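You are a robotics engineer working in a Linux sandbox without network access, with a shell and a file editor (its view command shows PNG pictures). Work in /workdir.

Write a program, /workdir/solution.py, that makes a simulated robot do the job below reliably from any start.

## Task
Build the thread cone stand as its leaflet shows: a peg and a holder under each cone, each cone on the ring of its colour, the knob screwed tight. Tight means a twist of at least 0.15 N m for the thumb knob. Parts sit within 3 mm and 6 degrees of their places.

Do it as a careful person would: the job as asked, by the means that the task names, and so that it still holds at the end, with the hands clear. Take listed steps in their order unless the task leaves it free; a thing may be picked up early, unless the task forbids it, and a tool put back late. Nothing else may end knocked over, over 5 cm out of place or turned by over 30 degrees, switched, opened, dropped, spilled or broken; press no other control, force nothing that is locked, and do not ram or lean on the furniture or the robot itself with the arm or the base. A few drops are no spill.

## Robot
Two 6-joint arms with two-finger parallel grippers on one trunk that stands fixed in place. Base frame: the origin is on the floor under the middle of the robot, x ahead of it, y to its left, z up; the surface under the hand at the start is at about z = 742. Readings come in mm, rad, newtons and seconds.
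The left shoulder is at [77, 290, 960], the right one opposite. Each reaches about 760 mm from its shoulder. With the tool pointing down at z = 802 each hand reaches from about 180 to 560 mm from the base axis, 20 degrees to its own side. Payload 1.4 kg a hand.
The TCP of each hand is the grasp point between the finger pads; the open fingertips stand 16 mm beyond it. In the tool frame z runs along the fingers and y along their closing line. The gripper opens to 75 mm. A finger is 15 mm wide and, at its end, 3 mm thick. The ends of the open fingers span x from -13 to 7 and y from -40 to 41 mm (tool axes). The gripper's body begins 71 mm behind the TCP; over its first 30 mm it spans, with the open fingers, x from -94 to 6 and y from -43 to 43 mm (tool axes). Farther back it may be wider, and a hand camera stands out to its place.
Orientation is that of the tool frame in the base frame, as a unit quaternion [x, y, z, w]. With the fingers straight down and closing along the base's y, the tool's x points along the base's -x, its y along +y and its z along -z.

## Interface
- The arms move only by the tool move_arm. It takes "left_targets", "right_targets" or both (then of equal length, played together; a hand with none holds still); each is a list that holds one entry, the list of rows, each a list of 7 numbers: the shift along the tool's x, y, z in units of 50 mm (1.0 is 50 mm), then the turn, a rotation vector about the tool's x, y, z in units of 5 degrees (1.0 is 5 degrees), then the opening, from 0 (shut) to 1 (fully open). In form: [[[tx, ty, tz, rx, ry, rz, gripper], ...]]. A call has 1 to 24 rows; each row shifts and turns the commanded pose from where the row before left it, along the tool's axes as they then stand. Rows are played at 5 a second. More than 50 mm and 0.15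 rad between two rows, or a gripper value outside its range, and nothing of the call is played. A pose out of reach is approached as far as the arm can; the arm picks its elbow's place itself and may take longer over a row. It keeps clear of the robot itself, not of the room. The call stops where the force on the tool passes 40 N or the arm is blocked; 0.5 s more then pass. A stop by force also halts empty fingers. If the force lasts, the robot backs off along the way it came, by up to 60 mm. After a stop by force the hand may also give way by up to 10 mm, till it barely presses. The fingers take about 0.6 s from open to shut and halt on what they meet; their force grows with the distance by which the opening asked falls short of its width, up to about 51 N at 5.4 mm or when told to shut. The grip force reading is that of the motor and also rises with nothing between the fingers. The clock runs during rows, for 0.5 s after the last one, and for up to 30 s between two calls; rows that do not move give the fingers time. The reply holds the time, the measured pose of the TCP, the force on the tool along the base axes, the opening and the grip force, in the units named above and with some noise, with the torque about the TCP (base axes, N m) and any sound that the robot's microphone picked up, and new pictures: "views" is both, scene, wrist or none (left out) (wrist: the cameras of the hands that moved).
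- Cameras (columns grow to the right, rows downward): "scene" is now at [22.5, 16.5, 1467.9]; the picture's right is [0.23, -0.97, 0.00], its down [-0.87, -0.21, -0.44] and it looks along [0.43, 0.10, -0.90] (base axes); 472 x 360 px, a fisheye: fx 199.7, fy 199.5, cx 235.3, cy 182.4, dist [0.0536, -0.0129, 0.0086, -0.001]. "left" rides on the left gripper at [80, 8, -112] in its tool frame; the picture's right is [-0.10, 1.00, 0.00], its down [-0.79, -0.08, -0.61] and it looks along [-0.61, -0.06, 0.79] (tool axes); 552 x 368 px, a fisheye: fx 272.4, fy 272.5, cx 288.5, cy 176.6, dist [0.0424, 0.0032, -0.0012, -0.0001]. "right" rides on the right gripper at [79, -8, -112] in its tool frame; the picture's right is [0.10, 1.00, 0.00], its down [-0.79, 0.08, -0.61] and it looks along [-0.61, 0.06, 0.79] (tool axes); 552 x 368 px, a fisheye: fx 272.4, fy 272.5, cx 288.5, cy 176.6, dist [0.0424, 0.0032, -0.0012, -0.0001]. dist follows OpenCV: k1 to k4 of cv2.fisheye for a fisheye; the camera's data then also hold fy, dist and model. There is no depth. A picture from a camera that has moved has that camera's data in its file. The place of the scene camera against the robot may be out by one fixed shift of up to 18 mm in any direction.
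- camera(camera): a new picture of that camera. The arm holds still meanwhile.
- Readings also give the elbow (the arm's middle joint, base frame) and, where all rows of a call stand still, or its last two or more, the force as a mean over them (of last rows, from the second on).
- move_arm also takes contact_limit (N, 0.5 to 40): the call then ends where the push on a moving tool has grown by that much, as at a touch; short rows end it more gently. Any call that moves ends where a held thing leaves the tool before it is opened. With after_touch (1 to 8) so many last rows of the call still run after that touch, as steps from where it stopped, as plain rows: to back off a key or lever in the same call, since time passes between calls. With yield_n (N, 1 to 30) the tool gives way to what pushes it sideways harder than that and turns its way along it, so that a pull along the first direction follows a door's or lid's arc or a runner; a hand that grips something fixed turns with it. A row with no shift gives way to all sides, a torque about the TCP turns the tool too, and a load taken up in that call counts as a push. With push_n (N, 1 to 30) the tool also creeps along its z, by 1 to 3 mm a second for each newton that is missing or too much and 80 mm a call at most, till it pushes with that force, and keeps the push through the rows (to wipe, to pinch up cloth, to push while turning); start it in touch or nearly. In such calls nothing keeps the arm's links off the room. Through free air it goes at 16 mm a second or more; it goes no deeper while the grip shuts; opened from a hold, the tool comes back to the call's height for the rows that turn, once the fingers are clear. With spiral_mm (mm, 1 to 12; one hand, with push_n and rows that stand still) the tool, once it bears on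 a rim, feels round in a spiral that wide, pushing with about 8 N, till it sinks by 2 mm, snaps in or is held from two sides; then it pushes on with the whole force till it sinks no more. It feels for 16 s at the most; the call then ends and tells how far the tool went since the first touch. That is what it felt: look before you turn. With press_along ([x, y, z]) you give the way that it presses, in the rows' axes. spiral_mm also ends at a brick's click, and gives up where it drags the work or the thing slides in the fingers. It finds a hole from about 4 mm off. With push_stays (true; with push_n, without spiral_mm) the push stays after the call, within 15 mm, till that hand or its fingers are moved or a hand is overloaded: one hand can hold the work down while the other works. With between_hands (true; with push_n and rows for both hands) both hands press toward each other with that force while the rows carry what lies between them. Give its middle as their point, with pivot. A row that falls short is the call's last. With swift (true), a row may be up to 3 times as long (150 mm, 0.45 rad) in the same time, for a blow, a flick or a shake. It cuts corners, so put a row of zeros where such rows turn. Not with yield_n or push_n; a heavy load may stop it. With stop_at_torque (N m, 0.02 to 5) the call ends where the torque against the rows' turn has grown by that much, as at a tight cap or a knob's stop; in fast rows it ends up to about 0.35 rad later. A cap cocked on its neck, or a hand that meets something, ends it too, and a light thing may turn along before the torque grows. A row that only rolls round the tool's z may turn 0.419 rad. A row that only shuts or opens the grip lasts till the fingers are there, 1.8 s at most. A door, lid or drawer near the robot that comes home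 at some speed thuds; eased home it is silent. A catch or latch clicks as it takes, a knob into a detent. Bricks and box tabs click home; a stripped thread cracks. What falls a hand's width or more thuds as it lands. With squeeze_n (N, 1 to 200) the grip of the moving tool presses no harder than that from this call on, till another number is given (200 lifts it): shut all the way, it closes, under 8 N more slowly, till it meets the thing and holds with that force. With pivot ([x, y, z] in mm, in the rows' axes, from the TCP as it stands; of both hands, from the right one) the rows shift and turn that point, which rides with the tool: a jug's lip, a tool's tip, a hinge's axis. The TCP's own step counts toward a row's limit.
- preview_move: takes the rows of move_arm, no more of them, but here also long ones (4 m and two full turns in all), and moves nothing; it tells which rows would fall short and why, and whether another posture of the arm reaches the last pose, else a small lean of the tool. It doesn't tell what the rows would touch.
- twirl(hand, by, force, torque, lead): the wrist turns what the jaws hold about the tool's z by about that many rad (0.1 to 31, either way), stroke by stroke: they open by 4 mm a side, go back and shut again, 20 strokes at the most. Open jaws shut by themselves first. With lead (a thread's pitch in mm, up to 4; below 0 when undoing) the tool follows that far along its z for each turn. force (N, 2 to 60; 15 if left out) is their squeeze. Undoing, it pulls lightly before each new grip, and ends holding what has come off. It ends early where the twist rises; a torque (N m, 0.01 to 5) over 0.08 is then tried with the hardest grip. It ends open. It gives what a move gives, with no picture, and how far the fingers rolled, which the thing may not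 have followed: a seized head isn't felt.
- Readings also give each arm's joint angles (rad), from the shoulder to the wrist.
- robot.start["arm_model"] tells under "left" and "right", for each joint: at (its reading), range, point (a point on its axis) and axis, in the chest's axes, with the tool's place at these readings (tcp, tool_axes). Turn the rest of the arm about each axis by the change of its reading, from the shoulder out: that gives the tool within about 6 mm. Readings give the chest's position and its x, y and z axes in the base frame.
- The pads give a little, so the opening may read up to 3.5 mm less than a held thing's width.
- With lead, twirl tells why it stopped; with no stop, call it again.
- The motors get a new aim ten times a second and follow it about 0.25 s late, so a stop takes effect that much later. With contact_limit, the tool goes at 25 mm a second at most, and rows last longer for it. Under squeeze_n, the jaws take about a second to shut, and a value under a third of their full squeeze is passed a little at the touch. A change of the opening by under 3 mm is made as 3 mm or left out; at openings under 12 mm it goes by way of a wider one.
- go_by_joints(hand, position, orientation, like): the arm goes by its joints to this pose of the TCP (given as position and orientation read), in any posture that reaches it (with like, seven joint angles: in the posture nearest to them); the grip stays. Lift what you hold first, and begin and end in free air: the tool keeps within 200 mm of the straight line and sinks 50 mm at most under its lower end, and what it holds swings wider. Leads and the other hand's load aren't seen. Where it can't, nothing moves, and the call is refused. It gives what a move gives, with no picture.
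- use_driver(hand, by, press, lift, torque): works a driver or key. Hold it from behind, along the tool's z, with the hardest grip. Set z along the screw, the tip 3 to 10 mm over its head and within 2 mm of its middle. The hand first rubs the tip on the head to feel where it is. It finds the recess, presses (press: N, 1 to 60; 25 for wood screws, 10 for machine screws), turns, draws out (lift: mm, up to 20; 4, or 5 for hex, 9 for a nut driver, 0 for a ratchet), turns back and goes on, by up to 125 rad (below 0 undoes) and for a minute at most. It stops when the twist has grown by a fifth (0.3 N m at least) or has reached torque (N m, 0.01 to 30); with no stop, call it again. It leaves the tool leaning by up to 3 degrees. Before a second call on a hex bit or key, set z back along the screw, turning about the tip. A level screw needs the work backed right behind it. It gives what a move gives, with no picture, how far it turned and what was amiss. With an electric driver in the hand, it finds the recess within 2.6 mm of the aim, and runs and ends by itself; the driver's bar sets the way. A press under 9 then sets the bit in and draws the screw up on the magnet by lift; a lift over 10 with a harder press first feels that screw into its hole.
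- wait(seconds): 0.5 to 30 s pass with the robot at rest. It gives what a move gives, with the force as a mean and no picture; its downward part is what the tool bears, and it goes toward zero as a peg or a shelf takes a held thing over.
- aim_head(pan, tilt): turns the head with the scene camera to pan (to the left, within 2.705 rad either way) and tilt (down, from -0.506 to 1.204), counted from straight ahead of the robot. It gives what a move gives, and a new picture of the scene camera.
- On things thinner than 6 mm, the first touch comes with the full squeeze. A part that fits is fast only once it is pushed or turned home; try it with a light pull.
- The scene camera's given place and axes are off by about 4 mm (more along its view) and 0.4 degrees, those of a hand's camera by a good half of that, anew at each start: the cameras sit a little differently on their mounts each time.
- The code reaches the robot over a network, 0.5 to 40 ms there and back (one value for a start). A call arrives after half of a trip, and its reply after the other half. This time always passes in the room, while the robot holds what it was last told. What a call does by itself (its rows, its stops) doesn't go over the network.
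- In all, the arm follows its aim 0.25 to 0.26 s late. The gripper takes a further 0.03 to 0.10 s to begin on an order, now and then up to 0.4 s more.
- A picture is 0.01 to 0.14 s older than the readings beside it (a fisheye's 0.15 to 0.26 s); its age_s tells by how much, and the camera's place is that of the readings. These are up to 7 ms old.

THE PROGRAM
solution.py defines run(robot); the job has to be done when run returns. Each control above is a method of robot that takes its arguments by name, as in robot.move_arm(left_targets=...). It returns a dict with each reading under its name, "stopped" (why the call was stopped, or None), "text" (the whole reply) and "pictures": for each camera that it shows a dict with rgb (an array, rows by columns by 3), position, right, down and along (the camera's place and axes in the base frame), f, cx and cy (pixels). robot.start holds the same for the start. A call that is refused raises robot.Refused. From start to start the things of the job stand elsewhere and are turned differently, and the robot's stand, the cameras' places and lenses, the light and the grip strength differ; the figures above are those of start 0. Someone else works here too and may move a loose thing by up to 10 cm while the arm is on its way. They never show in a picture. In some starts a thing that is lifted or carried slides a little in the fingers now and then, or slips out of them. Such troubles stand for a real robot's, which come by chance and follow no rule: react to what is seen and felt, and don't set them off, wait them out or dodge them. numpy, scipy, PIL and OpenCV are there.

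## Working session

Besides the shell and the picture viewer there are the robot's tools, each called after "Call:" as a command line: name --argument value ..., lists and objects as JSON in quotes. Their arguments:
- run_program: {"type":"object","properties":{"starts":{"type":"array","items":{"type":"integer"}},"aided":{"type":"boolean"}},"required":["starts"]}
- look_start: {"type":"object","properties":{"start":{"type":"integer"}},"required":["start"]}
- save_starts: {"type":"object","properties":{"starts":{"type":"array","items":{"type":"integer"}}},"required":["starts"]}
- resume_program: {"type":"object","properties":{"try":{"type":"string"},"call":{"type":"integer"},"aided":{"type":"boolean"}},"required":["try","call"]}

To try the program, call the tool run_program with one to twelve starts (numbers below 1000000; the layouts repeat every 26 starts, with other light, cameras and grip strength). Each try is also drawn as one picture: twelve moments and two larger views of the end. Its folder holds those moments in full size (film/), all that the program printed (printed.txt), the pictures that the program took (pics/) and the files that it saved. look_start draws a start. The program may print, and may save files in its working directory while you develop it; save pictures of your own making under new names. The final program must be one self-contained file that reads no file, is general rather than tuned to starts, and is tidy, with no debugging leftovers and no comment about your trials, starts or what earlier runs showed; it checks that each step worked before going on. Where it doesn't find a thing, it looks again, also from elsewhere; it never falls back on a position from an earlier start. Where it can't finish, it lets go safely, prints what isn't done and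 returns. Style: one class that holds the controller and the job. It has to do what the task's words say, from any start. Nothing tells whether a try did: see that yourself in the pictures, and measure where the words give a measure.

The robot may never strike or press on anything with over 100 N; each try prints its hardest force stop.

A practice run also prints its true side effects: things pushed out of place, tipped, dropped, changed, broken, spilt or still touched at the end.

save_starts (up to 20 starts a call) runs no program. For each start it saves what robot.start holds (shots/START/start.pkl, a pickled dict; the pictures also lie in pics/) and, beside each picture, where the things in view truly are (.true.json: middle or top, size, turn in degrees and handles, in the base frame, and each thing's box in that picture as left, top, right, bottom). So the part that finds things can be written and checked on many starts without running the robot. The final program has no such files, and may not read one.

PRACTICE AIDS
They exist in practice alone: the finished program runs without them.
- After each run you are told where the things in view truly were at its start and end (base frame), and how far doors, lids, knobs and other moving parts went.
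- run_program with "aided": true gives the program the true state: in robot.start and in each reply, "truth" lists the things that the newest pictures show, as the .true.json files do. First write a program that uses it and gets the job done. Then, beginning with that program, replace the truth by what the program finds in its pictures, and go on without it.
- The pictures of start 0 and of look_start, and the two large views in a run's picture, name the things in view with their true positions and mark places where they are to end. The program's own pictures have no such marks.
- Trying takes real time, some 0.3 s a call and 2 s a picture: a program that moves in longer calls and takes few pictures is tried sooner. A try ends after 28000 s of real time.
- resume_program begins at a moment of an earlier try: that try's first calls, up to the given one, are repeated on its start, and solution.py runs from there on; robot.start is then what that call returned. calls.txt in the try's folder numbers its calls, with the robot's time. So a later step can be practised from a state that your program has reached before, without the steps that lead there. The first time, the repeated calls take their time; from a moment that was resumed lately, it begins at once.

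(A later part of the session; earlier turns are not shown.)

```bash
cd /workdir; cat src/c_vision.py
```

```text
# ---------------------------------------------------------------------------------------------------- seeing

# How each ring differs from the wood round it, in log(red / green) and log(green / blue).
RING_HUES = {"blue": (-0.74, -1.0), "green": (-0.85, 0.15), "red": (0.85, -0.39), "yellow": (-0.14, 0.83)}


def camera_pose(picture):
    axes = Rotation.from_matrix(np.array([picture["right"], picture["down"], picture["along"]], float).T)
    return shift(picture["position"]) @ turn(axes.as_rotvec())


def new_view(picture, pose, hands=()):
    """A picture with its lens and pose; tone holds log(red / green), log(green / blue) and log brightness."""
    rgb = cv2.GaussianBlur(picture["rgb"].astype(np.float32), (0, 0), 0.6)
    mix = np.array([[1, -1, 0], [0, 1, -1], [1 / 3, 1 / 3, 1 / 3]], np.float32).T
    view = Record(pose=pose, colours=rgb @ mix, tone=np.log(rgb + 8) @ mix, layers={}, hands=list(hands),
                  focal=np.array([picture["f"], picture["fy"]]), centre=np.array([picture["cx"], picture["cy"]]),
                  lens=np.r_[picture["dist"][::-1], 1])
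    view.rgb = picture["rgb"]  #dbg
    view.cells = rays(view, np.mgrid[0.5:rgb.shape[1]:2, 0.5:rgb.shape[0]:2].T)
    return view


def project(view, points, pose=None):
    local = carry(inverse(view.pose if pose is None else pose), points)
    off = np.hypot(local[..., 0], local[..., 1]) + 1e-9
    angle = np.minimum(np.arctan2(off, local[..., 2]), 1.5)
    return view.centre + view.focal * local[..., :2] * (angle * np.polyval(view.lens, angle ** 2) / off)[..., None]


def rays(view, pixels):
    flat = (np.asarray(pixels, float) - view.centre) / view.focal
    angle = bent = np.linalg.norm(flat, axis=-1) + 1e-9
    for _ in range(6):
        angle = bent / np.polyval(view.lens, angle ** 2)
    local = np.concatenate([flat * (np.sin(angle) / bent)[..., None], np.cos(angle)[..., None]], -1)
    return local @ view.pose[:3, :3].T


def sample(image, pixels):
    flat = np.asarray(pixels, np.float32).reshape(-1, 2)
    padded = np.vstack([flat, np.zeros((1024 - len(flat) % 1024, 2), np.float32)]).reshape(-1, 1024, 2)
    values = cv2.remap(image, padded, None, cv2.INTER_LINEAR, borderMode=cv2.BORDER_REPLICATE)
    return values.reshape((-1,) + image.shape[2:])[:len(flat)].reshape(np.shape(pixels)[:-1] + image.shape[2:])


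def at_cells(cells, pixels):
    index = np.clip((pixels + 0.5) // 2, 0, np.array(cells.shape[1::-1]) - 1).astype(int)
    return cells[index[..., 1], index[..., 0]]


def in_picture(view, pixels, margin=3):
    half = np.array(view.tone.shape[1::-1]) / 2 - 0.5
    off = np.abs(pixels - half) + margin
    return np.all(off < half, -1) & (np.linalg.norm(off / view.focal, axis=-1) < 1.09)


def ring_marks(count=48):
    """Points along the middle of the base's rings, the outward direction there, and what to weigh the tone by."""
    outward = turn(Z, np.arange(count) * 2 * np.pi / count)[:, :3, 0]
    points = np.vstack([np.r_[at, BASE_TOP] + RING_RADIUS * outward for at in RINGS.values()])
    hues = np.repeat([(*RING_HUES[colour], 0) for colour in RINGS], count, 0)
    return points, np.tile(outward, (len(RINGS), 1)), hues / (hues ** 2).sum(1, keepdims=True)


def ring_scores(view, cameras):
    """How well the rings show, for each of many camera poses in the base's frame."""
    points, outward, hues = (marks[::3] for marks in ring_marks())
    pixels = project(view, np.vstack([points, points - 6.5 * outward, points + 6.5 * outward]), cameras)
    pixels = pixels.reshape(len(cameras), 3, -1, 2)
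    strength = (sample(view.tone, pixels) * hues).sum(-1)
    return (np.clip(strength[:, 0] - strength[:, 1:].max(1), 0, 0.7) * in_picture(view, pixels[:, 0])).mean(1)


def turned_to_rings(view, pose):
    """Of the four poses that give the base the same outline, the one that puts each ring's colour in its place."""
    poses, (points, _, hues) = pose @ turn(Z, np.arange(4) * np.pi / 2), ring_marks()
    return poses[(sample(view.tone, project(view, points, inverse(poses) @ view.pose)) * hues).sum((1, 2)).argmax()]


def solve(misfit, start, **options):
    """The unknowns, near the start, with the least misfit."""
    return start + least_squares(lambda step: misfit(start + step), 0 * start, **options).x


def fit_rings(view, camera, expected, spreads):
    """Refine a camera's pose in the base's frame from the rings. Returns it with the share of the rings seen.

    It is taken to differ from the expected pose by a nudge of about spreads.
    """
    points, outward, hues = ring_marks()
    for reach in (7, 3, 2):
        steps = np.arange(-reach - 7, reach + 7.01, 0.25)
        pixels = project(view, points[:, None] + steps[:, None] * outward[:, None], camera[None])
        strength = (sample(view.tone, pixels) * hues[:, None]).sum(-1)
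        smooth = uniform_filter1d(strength, 17, axis=1)
        ridge = smooth[:, 24:-24] - np.maximum(smooth[:, :-48], smooth[:, 48:])
        window = ridge.argmax(1)[:, None] + np.arange(49)
        profile = np.take_along_axis(strength, window, 1)
        before, after = profile[:, :5].mean(1), profile[:, -5:].mean(1)
        seen = (ridge.max(1) > 0.4) & in_picture(view, pixels).all(1) & (np.abs(before - after) < 0.3)
        if seen.sum() < 12:
            return camera, 0.0
        profile = profile - np.linspace(before, after, 49).T
        weight = np.clip(profile / np.maximum(profile.max(1, keepdims=True), 1e-3) - 0.25, 1e-6, 0.5)
        found = project(view, points + np.average(steps[window], 1, weight)[:, None] * outward, camera)[seen]
        along = unit(project(view, points + np.cross(Z, outward), camera) - project(view, points, camera))[seen]
        across = along[:, ::-1] * [-1, 1]

        def misfit(x):
            return np.r_[0.5 * x, ((project(view, points[seen], nudge(x * spreads) @ expected) - found) * across).sum(1)]

        so_far = camera @ inverse(expected)
        x = solve(misfit, np.r_[origin(so_far), np.degrees(rotation_vector(so_far))] / spreads, loss="cauchy", f_scale=0.5)
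        camera = nudge(x * spreads) @ expected
    return camera, (np.abs(misfit(x)[6:]) < 0.7).sum() / len(points)


def nudge(x):
    """A small motion: three shifts in mm, then three turns in degrees."""
    return shift(x[..., :3]) @ turn(np.radians(x[..., 3:]))


def grid(*axes):
    return np.stack(np.meshgrid(*axes, indexing="ij"), -1).reshape(-1, len(axes))


def depths(eye, sights, things):
    """How far off each line of sight meets one of the things; endless where it meets none."""
    result = np.full(sights.shape[:-1], np.inf)
    for thing in things:
        start, ways = carry(inverse(thing.pose), eye), sights @ thing.pose[:3, :3]
        for piece in thing.pieces:
            away = piece.corners.mean(0) - start
            beside = away @ away - ((piece.corners - start - away) ** 2).sum(1).max()
            near = ways @ away >= (np.sqrt(beside) if beside > 0 else -np.inf)
            toward = piece.faces[:, :3] @ ways[near].T + 1e-9
            meets = -(piece.faces @ np.r_[start, 1])[:, None] / toward
            enter, leave = np.where(toward < 0, meets, 0).max(0), np.where(toward > 0, meets, np.inf).min(0)
            result[near] = np.minimum(result[near], np.where(enter < leave, enter, np.inf))
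    return result


def depth_map(view, things):
    """For each cell of 2 x 2 pixels, how far off the nearest of the things, or the camera's own hand, is."""
    things = things + view.hands
    keys = [(thing.kind, thing.pose.tobytes()) for thing in things]
    view.layers.update({key: depths(origin(view.pose), view.cells, [thing])
                        for key, thing in zip(keys, things) if key not in view.layers})
    return np.min([view.layers[key] for key in keys], 0)


def on_level(view, height):
    """Where each cell's line of sight comes down to a height."""
    return origin(view.pose) + view.cells * (height - view.pose[2, 3]) / np.minimum(view.cells[..., 2:], -1e-3)


# What things look like against the table's top: the middle of their tone, and its spread.
TINTS = {
    "table": ((0, 0, -0.1), (0.035, 0.035, 0.25)),
    "white": ((0.15, -0.05, 0.4), (0.06, 0.07, 0.33)),
    "black": ((0.10, -0.09, -0.95), (0.07, 0.08, 0.36)),
    "wood": ((0.40, 0.28, 0.0), (0.07, 0.1, 0.4)),
    "brown": ((0.37, 0.09, -0.55), (0.07, 0.08, 0.35)),
    "blue": ((-0.28, -0.62, -0.4), (0.13, 0.16, 0.4)),
    "green": ((-0.46, 0.37, -0.5), (0.13, 0.14, 0.4)),
    "red": ((1.2, -0.12, -0.6), (0.22, 0.2, 0.4)),
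    "yellow": ((0.35, 1.15, -0.2), (0.11, 0.2, 0.4)),
}
HAND_SHADE = (-15, 0, -20)  # round this point in the tool's frame, things look much darker
SURE, FOUND, GONE = 0.8, 0.45, 0.3  # shares of a thing's outline that are borne out


def likeness(tones, tints):
    """From 0 to 1: whether these tones are of their tints, rather than of the table or of anything else."""
    own, table = (np.exp(-0.5 * (((tones - tint[..., 0, :]) / tint[..., 1, :]) ** 2).sum(-1))
                  for tint in (np.asarray(tints), np.array(TINTS["table"])))
    return own / (own + table + 0.02)


def tints_of(thing):
    return [thing.colour if piece.tint == "thread" else piece.tint for piece in thing.pieces]


def blob_shares(cells):
    """For each cell that is set, a weight that gives all blobs of some size the same in sum."""
    _, labels, stats, _ = cv2.connectedComponentsWithStats(cells.astype(np.uint8))
    inward = np.minimum(cv2.distanceTransform(cells.astype(np.uint8), cv2.DIST_L2, 3)[cells], 4) ** 2
    return inward / np.bincount(labels[cells], inward)[labels[cells]] * np.minimum(stats[labels[cells], 4] / 30, 1) ** 2


def outline(view, thing, poses):
    """Points of the outline that a thing has in a view, for each of many poses."""
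    points, steps, sides, pieces = EDGE_MARKS[thing.kind]
    eye = origin(view.pose)
    facing = np.moveaxis(sides @ (inverse(poses) @ np.r_[eye, 1]).T, -1, 0) > 0
    which, mark = np.nonzero(facing[..., 0] != facing[..., 1])
    points = np.einsum("nij,nj->ni", poses[which, :3, :3], points[mark]) + origin(poses)[which]
    steps, bulges = (np.einsum("nij,nj->ni", poses[which, :3, :3], v[mark]) for v in (steps, sides[..., :3].sum(1)))
    outward = np.cross(steps, unit(points - eye))
    away = np.linalg.norm(points - eye, axis=1)
    tints = np.array([TINTS[tint or "table"] for tint in tints_of(thing)])[pieces[mark]]
    for hand in view.hands:
        shade = np.exp(-(np.linalg.norm(points - carry(hand.pose, HAND_SHADE), axis=1) / 45) ** 4)
        tints[:, 1] *= 1 + shade[:, None] * [1.5, 1.5, 3]
    return Record(which=which, points=points, away=away, pixel=away / view.focal[0], piece=pieces[mark],
                  length=np.linalg.norm(outward, axis=1), outward=unit(outward * (outward * bulges).sum(1)[:, None]),
                  tints=tints, depth=np.array([piece.half.min() for piece in thing.pieces])[pieces[mark]])


def match(views, hidden, thing, poses, reach=0):
    """For each pose: how much of the outline in sight is borne out, to within reach; and how much is in sight.

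    hidden holds each view's depth map of all the other things. Near views count for more than far ones.
    """
    sums = []
    for view, others in zip(views, hidden):
        line = outline(view, thing, poses)
        wide = np.maximum(reach, 1.5 * line.pixel)
        inner = project(view, line.points - np.minimum(wide, line.depth)[:, None] * line.outward)
        outer = project(view, line.points + wide[:, None] * line.outward)
        shown = in_picture(view, outer)
        shown &= np.minimum(at_cells(others, inner), at_cells(others, outer)) > line.away - 4 - 2 * wide
        inside, outside = sample(view.tone, inner), sample(view.tone, outer)
        borne_out = likeness(inside, line.tints) * np.minimum((((inside - outside) / [0.13, 0.13, 0.35]) ** 2).sum(1), 1)
        sums.append([np.bincount(line.which, weight * line.length / line.pixel ** 2, len(poses))
                     for weight in (1, shown, shown * borne_out)])
    whole, in_sight, borne_out = np.swapaxes(sums, 0, 1)
    return borne_out.sum(0) / (0.9 * in_sight.sum(0) + 0.1 * whole.max(0)), (in_sight / whole).max(0)


def find_edges(view, thing, pose, others, reach):
    """Outline points with an edge within reach (pixels), the planes through eye and edge, and their weights."""
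    line, eye = outline(view, thing, pose[None]), origin(view.pose)
    steps = np.arange(-reach - 2, reach + 2.01, 0.25)
    pixels = project(view, line.points[:, None] + np.outer(line.pixel, steps)[..., None] * line.outward[:, None], view.pose[None])
    beside = [unit(line.points + k * line.pixel[:, None] * line.outward - eye) for k in (1, 3, -2)]
    shown = in_picture(view, pixels).all(1) & np.isinf(depths(eye, beside[0], [Record(pose=pose, pieces=thing.pieces)]))
    shown &= depths(eye, np.array(beside), others).min(0) > line.away - 2 - 6 * line.pixel
    colours = sample(view.colours, pixels)
    slope = np.linalg.norm(colours[:, 10:-6] - colours[:, 6:-10], axis=-1)
    alike = likeness(sample(view.tone, pixels), line.tints[:, None])
    merit = np.sqrt(slope) * (0.1 + alike[:, :-16]) * (1.5 - alike[:, 16:]) * (1 - 0.3 * (steps[8:-8] / reach) ** 2)
    peaks = (slope >= np.roll(slope, 1, 1)) & (slope >= np.roll(slope, -1, 1))
    peaks[:, [0, -1]] = False
    best = (merit * peaks).argmax(1)
    top = slope[np.arange(len(best)), best]
    weight = np.maximum(slope - 0.7 * top[:, None], 1e-9) * (np.abs(np.arange(slope.shape[1]) - best[:, None]) <= 5)
    offset = np.average(np.broadcast_to(steps[8:-8], slope.shape), 1, weight) * line.pixel
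    keep = shown & (best > 0)
    sights = unit(line.points + offset[:, None] * line.outward - eye)
    normals = unit(line.outward - sights * (line.outward * sights).sum(1)[:, None])
    trust = np.sqrt(np.minimum(line.length / line.pixel, 6) / 6) * np.minimum(top / 6, 1)
    return carry(inverse(pose), line.points[keep]), (normals / line.pixel[:, None])[keep], trust[keep]


def nudged(thing, frame, x):
    """A thing's pose after nudges that are given in a frame."""
    return frame @ nudge(x) @ inverse(frame) @ thing.pose


def seek(views, hidden, thing, frame, spreads):
    """The nudge, about spreads wide, with which a thing's outline suits the views best."""
    random, tried, scale = np.random.default_rng(0), np.zeros((1, 6)), 1.0
    while True:
        reach = 0.7 * scale * spreads[:3].max()
        tried = np.vstack([tried, random.choice(tried, 120) + random.normal(size=(120, 6)) * scale * spreads])
        scores = match(views, hidden, thing, nudged(thing, frame, tried), reach)[0]
        scores -= 0.004 * ((tried / (spreads + 1e-9)) ** 2).sum(1)
        tried, scale = tried[np.argsort(-scores)[:12]], 0.65 * scale
        if reach < 1:
            return tried[0]


def locate(views, thing, others, frame, spreads):
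    """As seek, then fitted to the pictures' edges: the pose, with what match says of it."""
    hidden, spreads = [depth_map(view, others) for view in views], np.asarray(spreads, float)

    def posed(y):
        return nudged(thing, frame, y[:6] * spreads)

    def misfit(y):
        """The last of the unknowns is how much all edges seem to lie outward."""
        gaps = np.concatenate([trust * (((carry(posed(y), points) - origin(view.pose)) * normals).sum(1) + 0.3 * y[6])
                               for view, (points, normals, trust) in zip(views, edges)])
        return np.r_[y, np.sign(gaps) * np.sqrt(np.log1p((gaps / 0.6) ** 2))]

    y = np.r_[seek(views, hidden, thing, frame, spreads) / (spreads + 1e-9), 0]
    for reach in (4, 2.5, 2):
        edges = [find_edges(view, thing, posed(y), others + view.hands, reach) for view in views]
        y = solve(misfit, y, max_nfev=10)
    score, shown = match(views, hidden, thing, posed(y)[None], 2.0)
    return Record(pose=posed(y), score=score[0], shown=shown[0])


def fit_arm(arm, readings, cameras, target):
    """What an arm's readings are off by, from where its camera was at these joint readings, looking at a target."""
    spreads = np.array([0.5, 0.5, 0.5, 3, 1.5, 2.5, 15, 15, 15, 0.3, 1, 0.7, 2.5, 2.5, 3, 0.25, 0.25, 0.25, 3, 3, 3])
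    targets, bent = carry(inverse(cameras), [target]), np.array([q + sag(arm, q) for q in readings])

    def model(x):
        x = x * spreads
        offsets = np.radians(x[:6])
        undone = origin(tool_at(arm, POINTING_DOWN) - tool_at(arm, POINTING_DOWN + offsets))
        return Record(side=arm.side, offsets=offsets, drift=undone + x[18:], root=arm.given.root @ nudge(x[6:12]),
                      mount=arm.given.mount @ nudge(x[12:18]))

    def misfit(x):
        tried = model(x)
        errors = inverse(cameras) @ tool_at(tried, bent + misread(tried, readings)) @ tried.mount
        return np.r_[x, (carry(errors, targets) - targets).ravel() / 0.55, np.degrees(rotation_vector(errors)).ravel() / 0.12]

    x = solve(misfit, 0 * spreads, loss="soft_l1", f_scale=2)
    return model(x), np.sqrt(np.mean(misfit(x)[len(spreads):] ** 2))
```

```bash
cd /workdir; cat src/d_motion.py
```

```text
# ---------------------------------------------------------------------------------------------------- the job

class ConeStandJob:
    """Drives the robot through the leaflet's steps. A step that goes wrong raises RuntimeError and is tried anew."""

    def __init__(self, robot):
        self.robot = robot
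        self.reading = robot.start
        self.random = np.random.default_rng(0)
        self.arms = [self.new_arm("left", -1), self.new_arm("right", 1)]
        self.trunk = new_thing("trunk", np.eye(4))
        self.base, self.leaflet, self.rack = new_thing("base"), new_thing("leaflet"), new_thing("rack")
        self.things = [self.trunk, self.base, self.leaflet, self.rack]
        self.things += [new_thing("cone", colour=colour) for colour in RINGS]
        self.things += [new_thing(kind) for kind in ["mast"] + ["peg"] * 4 + ["cross"] + ["holder"] * 4 + ["knob"]]
        self.table = 742.0
        self.table_tones = {}
        self.foreseen = []
        self.held = self.errand = None

    # ------------------------------------------------------------------------------------------------ moving

    def new_arm(self, name, side):
        """An arm as its readings have it (given), and as it is found to be (root, offsets, drift, camera mount)."""
        root = shift([60, -300 * side, 960])
        arm = Record(name=name, side=side, given=Record(side=side, root=root), root=root, offsets=np.zeros(6),
                     drift=np.zeros(3), lag=np.zeros(6), gap=FULL_GAP, astray=False)
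        arm.aim = self.read_tool(arm)
        arm.mount = arm.given.mount = inverse(arm.aim) @ camera_pose(self.reading["pictures"][name])
        return arm

    def other(self, arm):
        return self.arms[arm is self.arms[0]]

    def read_tool(self, arm):
        axes = Rotation.from_quat(self.reading[arm.name + "_orientation"]).as_rotvec()
        return shift(self.reading[arm.name + "_position"]) @ turn(axes)

    def joints(self, arm, given=None):
        """The true joint angles now, or those that go with a pose in the terms of the readings."""
        q = joints_for(arm.given, self.read_tool(arm) if given is None else given)
        return q + misread(arm, q) + sag(arm, q)

    def gap(self, arm):
        return self.reading[arm.name + "_finger_gap"]

    def holds(self, arm):
        return self.held is not None and self.held.arm is arm

    def is_parked(self, arm):
        return np.abs(self.joints(arm) - PARKED).max() < 0.15

    def aimed(self, arm):
        return self.joints(arm, arm.aim)

    def tool(self, arm):
        return tool_at(arm, self.joints(arm))

    def play(self, arm, aims=(), gap=None, hold=1, **options):
        """Send the joints' aims through these angles, a row for each. Returns why the robot stopped, if it did."""
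        if gap is not None:
            arm.gap = gap
        steps = []
        for q in aims:
            unbent = read = q - sag(arm, q)
            for _ in range(5):
                read = unbent - misread(arm, read)
            target, pieces = tool_at(arm.given, read), 2
            while pieces > 1:
                rest = inverse(arm.aim) @ target
                move, spin = origin(rest), rotation_vector(rest)
                pieces = np.ceil(max(np.linalg.norm(move) / 49, np.linalg.norm(spin) / 0.148, 0.5))
                steps.append(np.round(np.r_[move / 50, np.degrees(spin) / 5] / pieces, 3))
                arm.aim = arm.aim @ shift(steps[-1][:3] * 50) @ turn(np.radians(steps[-1][3:] * 5))
        rows = [[*step.tolist(), arm.gap / FULL_GAP] for step in steps + [np.zeros(6)] * hold]
        for first in range(0, len(rows), 24):
            self.reading = self.robot.move_arm(**{arm.name + "_targets": [rows[first:first + 24]]}, **options)
            arm.astray |= "out of reach" in self.reading["text"]
            if self.reading["stopped"]:
                arm.aim = self.read_tool(arm)
                return self.reading["stopped"]
        return None

    def move(self, arm, aims=(), gap=None, hold=1, **options):
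        stopped = self.play(arm, aims, gap, hold, **options)
        if stopped:
            raise RuntimeError(f"the {arm.name} arm was stopped: {stopped}")

    def follow(self, arm, path, gap=None, speed=1.0):
        """Go through free air along a path of joint angles, easing in and out."""
        for _ in range(2):
            corners = np.vstack([self.aimed(arm), path])
            dense = np.vstack([np.linspace(a, b, 30) for a, b in zip(corners, corners[1:])])
            steps = inverse(tool_at(arm, dense[:-1])) @ tool_at(arm, dense[1:])
            rows = np.r_[0, np.cumsum(np.max([np.linalg.norm(origin(steps), axis=1) / 45,
                                              np.linalg.norm(rotation_vector(steps), axis=1) / 0.135,
                                              np.abs(np.diff(dense, axis=0)).max(1) / 0.16], axis=0) / speed + 1e-9)]
            count = int(rows[-1] + 2.8)
            pace = np.minimum(np.minimum(np.arange(count) + 1, count - np.arange(count)) / 2.5, 1)
            marks = np.cumsum(pace) / pace.sum() * rows[-1]
            self.move(arm, np.stack([np.interp(marks, rows, column) for column in dense.T], 1), gap, hold=2)
            if not arm.astray:
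                arm.lag = self.aimed(arm) - self.joints(arm)
                return
            arm.aim, arm.astray, path = self.read_tool(arm), False, corners[-1:]
        raise RuntimeError(f"the {arm.name} arm could not get where it was sent")

    def go(self, arm, goal, gap=None):
        """Take an arm to these joint angles, round all that is known and high over what may have been moved."""
        loaded = self.holds(arm)
        width = KINDS[self.held.part.kind].width if loaded else gap or arm.gap

        def room(q):
            return self.clearance(arm, q, width, loaded, other_joints=self.joints(self.other(arm)))

        def over(q):
            lowest = origin(tool_at(arm, q) @ (self.held.pose if loaded else shift(16 * Z)))[2]
            lifts = np.arange(self.table + 140 - lowest, 10, -20)
            raised = joints_for(arm, shift(np.outer(np.r_[lifts, 0], Z)) @ tool_at(arm, q))
            rooms = room(raised)
            return raised[:-1][rooms[:-1] > min(rooms[-1], TRAVEL_ROOM) - 3][:1]

        off = misread(arm, self.joints(arm))
        start = np.clip(self.joints(arm), JOINT_LOW + np.maximum(off, 0) + 0.02, JOINT_HIGH + np.minimum(off, 0) - 0.02)
        stations = [start, *over(start), *over(goal), goal]
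        self.follow(arm, np.vstack([self.route(arm, a, b, room) for a, b in zip(stations, stations[1:])]), gap)

    def park(self, but=None):
        for arm in self.arms:
            if arm is not but and not self.is_parked(arm):
                self.go(arm, PARKED)

    def travel(self, arm, goal, gap=None):
        """As go, with the other arm out of the way."""
        self.park(but=arm)
        self.go(arm, goal, gap)

    def line(self, arm, target, gap=None, speed=0.5):
        """Move the tool straight to a pose, allowing for how far the joints trail their aims."""
        start = self.tool(arm)
        shares = np.linspace(0, 1, 6)[1:]
        poses = (shift(origin(start) + shares[:, None] * origin(target - start))
                 @ turn(rotation_vector(target @ inverse(start)), shares) @ turn(rotation_vector(start)))
        self.follow(arm, joints_for(arm, poses) + arm.lag, gap, speed)

    def settle(self, arm, target, tolerance=1.5):
        """Nudge the tool till the readings put it at the pose."""
        for _ in range(3):
            if np.abs(origin(target - self.tool(arm))).max() < tolerance:
                break
            self.move(arm, [self.aimed(arm) + 0.9 * (joints_for(arm, target) - self.joints(arm))])
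            arm.lag = self.aimed(arm) - self.joints(arm)

    def held_pose(self):
        arm = self.held.arm
        return tool_at(arm, self.joints(arm) - FLEX * (self.aimed(arm) - self.joints(arm) - arm.lag)) @ self.held.pose

    def bear(self, steps, hold=1, **options):
        """Lead the held part through steps (pose, force at its foot[, torque]), as far as what it touches lets it."""
        arm, aims = self.held.arm, []
        for pose, *load in steps:
            q = joints_for(arm, pose @ inverse(self.held.pose))
            aims.append(q + arm.lag + (1 + FLEX) * joint_give(arm, q, origin(pose), *load))
        return self.play(arm, aims, hold=hold, **options)

    # ------------------------------------------------------------------------------------------------ planning

    def clearance(self, arm, q, gap, loaded=False, ignore=(), other_joints=PARKED):
        """The least room round the arm at each set of joint angles, up to ROOMY; below zero where it can't go."""
        q = np.asarray(q)
        in_hand = hand_balls(gap)
        if loaded:
            balls = np.array(KINDS[self.held.part.kind].balls, float)
            in_hand = np.vstack([in_hand, np.c_[carry(self.held.pose, balls[:, :3]), balls[:, 3]]])
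        result = np.minimum(joint_room(arm, q) * 300, ROOMY)
        possible = result > 0
        if not possible.any():
            return result
        middles, radii = arm_balls(arm, q[possible], in_hand)
        middles[:, :FINGERTIP_BALLS, 2] += 14
        radii = np.broadcast_to(radii, middles.shape[:2])
        room = middles[..., 2] - radii - self.table
        for thing in self.known() + self.foreseen:
            if any(thing is other for other in ignore) or self.held and thing is self.held.part:
                continue
            for piece in thing.pieces:
                frame = thing.pose @ piece.frame
                reach = np.abs(frame[:3, :3]) @ piece.half + ROOMY + 55
                near = middles[..., 2] < frame[2, 3] + reach[2]
                for axis in (0, 1):
                    near &= np.abs(middles[..., axis] - frame[axis, 3]) < reach[axis]
                if thing.kind == "trunk":
                    near[:, -1] = False
                if near.any():
                    room[near] = np.minimum(room[near], distance(piece, carry(inverse(frame), middles[near])) - radii[near])
        count = len(in_hand)
        own = distance(SHOULDER, middles[:, :count] - origin(arm.root) - origin(SHOULDER.frame)) - radii[:, :count]
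        room[:, :count] = np.minimum(room[:, :count], own)
        for ball, radius in zip(*arm_balls(self.other(arm), other_joints, np.array([(-20, 0, -40, 85), (10, 0, -125, 100)]))):
            room = np.minimum(room, np.linalg.norm(middles - ball, axis=-1) - radius - radii)
        result[possible] = np.minimum(result[possible], room.min(1))
        return result

    def route(self, arm, start, goal, room):
        """A clear path of joint angles from start to goal: the shortest through a cloud of random stations."""
        ends = np.array([start, goal])
        end_room = room(ends)

        def is_clear(a, b, wanted):
            q = np.linspace(a, b, int(np.abs(b - a).max() / 0.03) + 2)
            slack = end_room - 3 + 60 * np.maximum(np.abs(q[:, None] - ends).max(-1) - 0.05, 0)
            return np.all(room(q) >= np.minimum(slack.min(1), wanted))

        if is_clear(start, goal, TRAVEL_ROOM):
            return ends[1:]
        for wanted, spread in ((TRAVEL_ROOM, 0.15), (TRAVEL_ROOM, 0.3), (12, 0.3), (8, 0.5)):
            shares = np.clip(self.random.uniform(-0.4, 1.4, (300, 1)), 0, 1)
            scatter = self.random.normal([0, -0.8, 0, 0, 0, 0], 1, (300, 6)) * self.random.uniform(0.3, 1.5, (300, 1))
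            cloud = start + shares * (goal - start) + spread * scatter
            raised = joints_for(arm, shift(np.outer([30, 60, 100, 150, 200], Z))[:, None] @ tool_at(arm, ends))
            cloud = np.vstack([raised.reshape(-1, 6), cloud])
            nodes = np.vstack([ends, cloud[room(cloud) >= wanted][:90]])
            lengths = np.linalg.norm((nodes[:, None] - nodes) * [1.5, 1.5, 1, 1, 1, 0.7], axis=-1) + 0.05
            lengths[0, 1] = lengths[1, 0] = np.inf
            checked = set()
            for _ in range(250):
                cost, before = dijkstra(lengths, indices=1, return_predecessors=True)
                if np.isinf(cost[0]):
                    break
                path = [0]
                while path[-1] != 1:
                    path.append(before[path[-1]])
                for a, b in zip(path, path[1:]):
                    if (a, b) not in checked and not is_clear(nodes[a], nodes[b], wanted):
                        lengths[a, b] = lengths[b, a] = np.inf
                        break
                    checked.add((a, b))
                else:
                    return nodes[path[1:]]
        raise RuntimeError(f"the {arm.name} arm has no clear way")

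    def rate(self, arm, part, poses):
        """How good each row of tool poses is for handling the part: the room round the arm, less for a big twist.

        It is below zero where the room is too tight to plan on, and endlessly so where there is none.
        """
        q = joints_for(arm, poses)
        room = self.clearance(arm, q, open_gap(part.kind), ignore=[part]).min(-1)
        score = np.minimum(room, 20) + 0.1 * room - 1.5 * np.abs(q[..., 0, 5]) - 2 * np.abs(q[..., 0, 4] - np.pi / 2)
        return np.select([room >= LEAST_ROOM, room > 0], [score + 10, score - 50], -np.inf)

    def rate_picks(self, arm, part, pose, tilts=TILTS):
        """Scores and tool poses for gripping a part at a pose, by tilt and way round."""
        tools = pose @ grip_poses(part.kind, tilts)
        lifts = shift(np.outer(np.linspace(0, hover_height(part.kind), 4), Z))
        return self.rate(arm, part, lifts @ tools[:, :, None]), tools

    def rate_fits(self, arm, part, goal, grips, leaning=True):
        """Scores and lean directions for fitting a part at its goal, for tool poses given in the part's frame."""
        spec, tools = KINDS[part.kind], goal @ grips
        lifts = shift(np.outer(np.linspace(0, max(spec.clear + 20, hover_height(part.kind)), 5), Z))
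        score = self.rate(arm, part, lifts @ tools[..., None, :, :])
        q = joints_for(arm, tools)
        push = np.where(tools[..., 2, 2] < -np.cos(STEEP), spec.push, min(spec.push, 10))
        score[joint_room(arm, q + push[..., None] * [0, 0, 0.004, 0.005, 0, 0]) < 0] -= 60
        across = unit(tools[..., :3, 1] * [1, 1, 0])
        ways = np.stack([np.cross(across, Z), np.cross(Z, across)], -2)
        if spec.lean and leaning:
            leaned = shift(spec.entry * Z) @ about(origin(goal), turn(np.cross(Z, ways), spec.lean)) @ tools[..., None, :, :]
            leans = self.rate(arm, part, leaned[..., None, :, :])
            score = np.minimum(score, leans.max(-1) + 2)
            return score, np.take_along_axis(ways, leans.argmax(-1)[..., None, None], -2)[..., 0, :]
        return score, ways[..., 0, :]

    def plan(self, parts, goals):
        """For every part and goal, the best way to pick the one and fit it at the other with one hand."""
        kind, plans = parts[0].kind, {}
        handy = -0.06 * np.abs(np.degrees(TILTS) - 15) - 0.1 * np.maximum(np.degrees(TILTS) - 35, 0)
        for arm in self.arms:
            fits = [self.rate_fits(arm, parts[0], goal, grip_poses(kind, TILTS))[0].max(1) for goal in goals]
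            for i, part in enumerate(parts):
                picks, tools = self.rate_picks(arm, part, part.pose)
                for j, fit in enumerate(fits):
                    score = np.minimum(picks.max(1), fit) + 0.2 * (picks.max(1) + fit) + handy
                    k = score.argmax()
                    if np.isfinite(score[k]) and ((i, j) not in plans or score[k] > plans[i, j].score):
                        grip = inverse(part.pose) @ tools[k, picks[k].argmax()]
                        plans[i, j] = Record(score=score[k], arm=arm, part=part, grip=grip, tilt=TILTS[k])
        return plans
```

```bash
cd /workdir; cat src/e_see.py
```

```text
    # ------------------------------------------------------------------------------------------------ looking

    def known(self, but=None):
        return [thing for thing in self.things if thing.pose is not None and thing is not but]

    def loose(self):
        """The parts that are neither fitted nor held."""
        return [thing for thing in self.things
                if thing.kind in KINDS and thing.seat is None and not (self.held and thing is self.held.part)]

    def set_base(self, pose):
        self.base.pose = pose
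        for thing in self.things:
            if thing.seat is not None:
                thing.pose = None if pose is None else pose @ thing.seat @ shift(thing.proud * Z)

    def balance(self, camera, view):
        """Set a view's tones against those of the table's top, as this camera has seen it so far."""
        bare = on_table(on_level(view, self.table), -150) & np.isinf(depth_map(view, self.known()))
        self.table_tones.setdefault(camera, []).append(view.tone[::2, ::2][bare][::20])
        view.tone = view.tone - np.median(np.vstack(self.table_tones[camera]), 0)
        return view

    def look(self, arm):
        """A picture from a hand's camera."""
        picture = self.robot.camera(camera=arm.name)["pictures"][arm.name]
        if self.held:
            self.held.part.pose = self.held_pose()
        hand = Record(kind="hand", pose=self.tool(arm), pieces=hand_pieces(self.gap(arm)))
        return self.balance(arm.name, new_view(picture, hand.pose @ arm.mount, [hand]))

    def look_from_head(self, pan):
        picture = self.robot.aim_head(pan=pan, tilt=1.0)["pictures"]["scene"]
        return self.balance("scene", new_view(picture, camera_pose(picture)))

    def look_round(self, arm):
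        """Pictures from high over a hand's half of the table, looking left and right."""
        views = []
        for station in LOOKOUTS[self.clearance(arm, LOOKOUTS, FULL_GAP, self.holds(arm)) > LEAST_ROOM]:
            self.travel(arm, station, None if self.holds(arm) else FULL_GAP)
            views.append(self.look(arm))
        return views

    def best_views(self, views, thing):
        """The few views that show most of a thing."""
        shares = [match([view], [depth_map(view, self.known(thing))], thing, thing.pose[None])[1][0] for view in views]
        worth = [share ** 2 / np.linalg.norm(middle(thing) - origin(view.pose)) for share, view in zip(shares, views)]
        return [views[k] for k in np.argsort(worth)[:-4:-1]]

    def find_near(self, views, thing, spread=4, spin=3):
        """Find a thing close to where it is taken to be."""
        return locate(self.best_views(views, thing), thing, self.known(thing), shift(middle(thing)),
                      [spread, spread, 0, 0, 0, spin])

    def guesses(self, views, thing, fallen):
        """A few poses that a missing thing may have, where the views show its tint."""
        tint, spin = tints_of(thing)[0], 180 if fallen else 90 if thing is self.rack else 45
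        alike = [other for other in self.known() if other.pieces[0].tint in (tint, None)]
        seeds = [(likeness(view.tone[::2, ::2], TINTS[tint]) > 0.6) & np.isinf(depth_map(view, alike)) for view in views]
        hidden = [depth_map(view, self.known()) for view in views]
        for floor in (0, BASE_TOP) if fallen else (0,):
            for rest in resting_poses(thing, fallen):
                guess = new_thing(thing.kind, shift((self.table + floor) * Z) @ rest)
                levels = [on_level(view, middle(guess)[2]) * [1, 1, 0] for view in views]
                blobs = [cells & on_table(level) for cells, level in zip(seeds, levels)]
                spots = np.vstack([level[cells] for cells, level in zip(blobs, levels)])
                odds = np.concatenate([blob_shares(cells) for cells in blobs])
                odds *= (room_at(spots + (self.table + 20) * Z, self.known()) < 0) == bool(floor)
                if odds.any():
                    spots = self.random.choice(spots, 1000, p=odds / odds.sum())
                    poses = shift(spots) @ turn(Z, np.radians(self.random.uniform(-spin, spin, 1000))) @ guess.pose
                    scores = match(views, hidden, thing, poses, 0.7 * leeway(thing))[0]
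                    for _ in range(4):
                        if scores.max() > 0.15:
                            yield poses[scores.argmax()]
                            scores[np.linalg.norm(spots - spots[scores.argmax()], axis=1) < 3 * leeway(thing)] = 0

    def search(self, views, thing, fallen):
        """Look all over the views for a missing thing: standing as it was laid out, or fallen in any way."""
        if thing.kind in ("peg", "mast") and not fallen and self.rack.pose is not None:
            poses, spreads = [self.rack.pose @ shift([x, 0, RACK_FLOOR]) for x in RACK_SLOTS], (3, 0)
        else:
            poses, spreads = self.guesses(views, thing, fallen), (leeway(thing), 12)
        best = Record(score=FOUND, pose=None)
        for guess in (new_thing(thing.kind, pose, thing.colour) for pose in poses):
            if best.score < SURE and room_at(middle(guess), self.known()) > 3:
                found = self.find_near(views, guess, *spreads)
                if found.score > best.score and found.shown > 0.5:
                    best = found
        thing.pose = best.pose
        if thing is self.base and best.pose is not None:
            self.set_base(turned_to_rings(self.best_views(views, thing)[0], best.pose))
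        self.note('SEARCH', name(thing), fallen, *([] if best.pose is None else [middle(thing), best.pose[2, 2], best.score, best.shown]))  #dbg

    def take_stock(self, views, things):
        """Bring what is known of these things up to date with the views."""
        for thing in things:
            if thing.pose is not None:
                found = self.find_near(views, thing)
                if found.shown > 0.4:
                    if found.score <= FOUND: self.note('LOST', name(thing), origin(thing.pose), found.score, found.shown)  #dbg
                    thing.pose = found.pose if found.score > FOUND else None
        self.set_base(self.base.pose)
        for fallen in (False, True):
            for thing in things:
                if thing.pose is None and (thing.kind in KINDS or not fallen):
                    self.search(views, thing, fallen)

    def sight_base(self, view, spread):
        """The camera's pose in the base's frame, where the base may seem so far off, and the share of its rings seen."""
        frame = shift(middle(self.base))
        pose = nudged(self.base, frame, seek([view], [depth_map(view, self.known(self.base))], self.base, frame,
                                             spread * np.array([1, 1, 0.5, 0.1, 0.1, 0.15])))
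        cameras = inverse(np.array([pose, self.base.pose]))[:, None] @ view.pose
        cameras = (cameras @ turn(np.radians(grid(*[np.linspace(-2, 2, 5)] * 3)))).reshape(-1, 4, 4)
        return fit_rings(view, cameras[ring_scores(view, cameras).argmax()], inverse(self.base.pose) @ view.pose,
                         spread * np.array([1, 1, 0.25, 0.05, 0.05, 0.25]) * (1 if spread < 5 else 10))

    def calibration_stations(self, arm, count=7):
        """Joint angles from which a hand's camera sees the base's rings well, as unlike each other as can be."""
        *place, yaw, tilt, roll = self.random.uniform([-230, -330, 130, -2.2, -0.3, -0.6], [130, 330, 300, 2.2, 0.7, 0.6],
                                                      (8000, 6)).T
        tools = shift(origin(self.base.pose) + np.transpose(place)) @ turn(Z, yaw) @ turn(Y, np.pi - tilt) @ turn(X, roll)
        view = new_view(self.robot.start["pictures"][arm.name], arm.mount)
        rings = carry(self.base.pose, ring_marks(6)[0])
        pixels = project(view, rings, tools @ arm.mount)
        hand = depth_map(view, [Record(kind="hand", pose=np.eye(4), pieces=hand_pieces(FULL_GAP))])
        shown = (np.isinf(at_cells(hand, pixels + [0, 15])) & in_picture(view, pixels, 20)).mean(1)
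        away = origin(tools @ arm.mount) - rings.mean(0)
        q = joints_for(arm, tools)
        worth = shown ** 3 * np.minimum(unit(away)[:, 2], 0.8) / np.maximum(np.linalg.norm(away, axis=1), 280) * (q[:, 2] > 0.9)
        for way in (0 * Z, X, -X, Y, -Y):
            tried = worth > 0.3 * worth.max()
            worth[tried] *= self.clearance(arm, joints_for(arm, shift(30 * way) @ tools[tried]), FULL_GAP) >= TRAVEL_ROOM
            worth[~tried] = 0
        chosen = [np.argmax(worth / (1 + np.abs(q[:, 5])))]
        while len(chosen) < count:
            unlike = np.linalg.norm(np.clip(q[:, None] - q[chosen], -1, 1), axis=-1).min(1)
            chosen.append(np.argmax(unlike * worth ** 1.5))
        self.note('stations', (worth > 0).sum(), worth[chosen] * 3500)  #dbg
        return q[sorted((k for k in chosen if worth[k] > 0), key=lambda k: -np.inf if k == chosen[0] else q[k, 5])]

    def calibrate(self, arm):
        """Find what an arm's readings and its camera's mount are off by, from views of the base's rings."""
        angles, cameras, misfit = [], [], np.inf
        for station in self.calibration_stations(arm):
            if self.clearance(arm, [station], FULL_GAP)[0] > LEAST_ROOM:
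                self.travel(arm, station)
                camera, share = self.sight_base(self.look(arm), 8 if cameras else 25)
                self.note('cal', arm.name, share)  #dbg
                if share > 0.4:
                    angles.append(joints_for(arm.given, self.read_tool(arm)))
                    cameras.append(self.base.pose @ camera)
                    model, misfit = fit_arm(arm, np.array(angles), np.array(cameras), middle(self.base))
                    vars(arm).update(vars(model))
        self.note('calibrated', len(cameras), misfit, np.degrees(arm.offsets), origin(arm.root - arm.given.root))  #dbg
        return len(cameras) >= 5 and misfit < 2.5

    def find_large_things(self):
        """Find base, leaflet and rack from the head, or failing that from the hands."""
        large = [self.base, self.leaflet, self.rack]
        for pan in (0.0, 0.4, -0.4):
            if pan == 0 or any(thing.pose is None for thing in large):
                self.take_stock([self.look_from_head(pan)], large)
        for arm in self.arms:
            for view in self.look_round(arm) if self.base.pose is None or self.rack.pose is None else []:
                self.take_stock([view], [thing for thing in large if thing.pose is None])
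        if self.base.pose is None or self.rack.pose is None:
            raise RuntimeError("the base or the rack of pegs is nowhere to be seen")

    def get_bearings(self):
        """With the arms out of the head's sight, find the large things; then fit each arm's model against the base."""
        for arm in self.arms:
            self.follow(arm, [self.joints(arm) - [0, 0.35, 0, 0, 0, 0], PARKED])
        for _ in range(3):
            self.find_large_things()
            self.foreseen = [new_thing("clutter", shift(self.table * Z))]
            self.foreseen += [new_thing("mast", self.rack.pose @ shift([x, 0, RACK_FLOOR])) for x in RACK_SLOTS[::4]]
            if all(self.calibrate(arm) for arm in self.arms):
                self.trunk.pose = shift(sum(origin(arm.root - arm.given.root) for arm in self.arms) / 2)
                self.foreseen = []
                return
            self.park()
        raise RuntimeError("the hands' cameras don't agree with the arms' readings")

    def survey(self):
        """Look over the whole table with both hands, and find where all loose things now are."""
        arms = [self.held.arm] if self.held else sorted(self.arms, key=self.is_parked)
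        self.take_stock([view for arm in arms for view in self.look_round(arm)], [self.base, self.rack] + self.loose())
        if self.base.pose is None:
            raise RuntimeError("the base is nowhere to be seen")

    def find_base_again(self, view, point):
        """Set the base's pose from a hand's picture, so that it is right against this hand at a point on the base."""
        self.set_base(shift((self.table - self.base.pose[2, 3]) * Z) @ self.base.pose)
        rings = carry(self.base.pose, ring_marks()[0])
        pixels, hidden = project(view, rings), depth_map(view, self.known(self.base))
        due = np.mean(in_picture(view, pixels, 15) & (at_cells(hidden, pixels) > np.linalg.norm(rings - origin(view.pose), axis=1)))
        for spread in (4, 15):
            camera, share = self.sight_base(view, spread)
            if share > max(0.1, 0.3 * due):
                seen = view.pose @ inverse(camera)
                pose = shift(carry(seen, point)) @ turn(Z, heading(seen)) @ shift(-point)
                self.note('base', share, due, origin(pose - self.base.pose), np.degrees(rotation_vector(seen @ inverse(self.base.pose))))  #dbg
                return self.set_base(pose)
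            self.note('NO BASE', share, due)  #dbg
            if due < 0.35:
                return
        raise RuntimeError("the base is no longer where it was")

    def inspect(self, arm, part):
        """From just above a loose part, see that it is still there, and exactly where."""
        found = locate([self.look(arm)], part, self.known(part), shift(middle(part)), [4.5, 4.5, 2.5, 0, 0, 2])
        self.note('inspect', origin(found.pose - part.pose), found.score, found.shown, 'err', self.error(part, found.pose))  #dbg
        if found.score < GONE:
            part.pose = None
            raise RuntimeError(f"the {name(part)} is no longer where it was")
        part.pose = found.pose

    def see_seated(self, views, part):
        """Whether a part shows at its seat. If it does, note how far it stands proud."""
        self.find_base_again(views[-1], origin(part.seat))
        found = locate(views, part, self.known(part), part.pose, [0.7, 0.7, 4, 1.5, 1.5, 2])
        self.note('VERIFY', name(part), part.proud, origin(found.pose - self.base.pose @ part.seat), found.score, found.shown, 'true', self.true_seat(part, part.seat))  #dbg
        if found.score > GONE:
            part.pose, part.proud = found.pose, max(origin(found.pose - self.base.pose @ part.seat)[2], 0)
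        return found.score > GONE

    def grips(self):
        """Whether the fingers stand as wide as the part that they should hold."""
        return abs(self.gap(self.held.arm) + 1 - KINDS[self.held.part.kind].width) < 5

    def check_hold(self, view):
        """See that the part is in the fingers, and how it sits there."""
        part, tool = self.held.part, self.tool(self.held.arm)
        if not self.grips():
            raise RuntimeError(f"the {name(part)} is not in the fingers")
        pads = tool @ shift(KINDS[part.kind].grip[1] * Z) @ turn(Y, np.arctan2(self.held.pose[0, 2], self.held.pose[2, 2]))
        found, slid = (locate([view], part, self.known(part), pads, spreads)
                       for spreads in ([0.8, 0.5, 0.5, 0.2, 0.2, 0.3], [3, 0.4, 6, 0.3, 5, 0.5]))
        if slid.score > found.score + 0.15:
            self.note('SLID', found.score, slid.score)  #dbg
            found = slid
        self.note('hold', origin(inverse(pads) @ found.pose @ inverse(part.pose) @ pads), np.degrees(rotation_vector(inverse(pads) @ found.pose @ inverse(part.pose) @ pads)), found.score, found.shown, 'err', self.error(part, part.pose), '->', self.error(part, found.pose), 'gap', self.gap(self.held.arm))  #dbg
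        if found.score > GONE:
            part.pose, self.held.pose = found.pose, inverse(tool) @ found.pose
```

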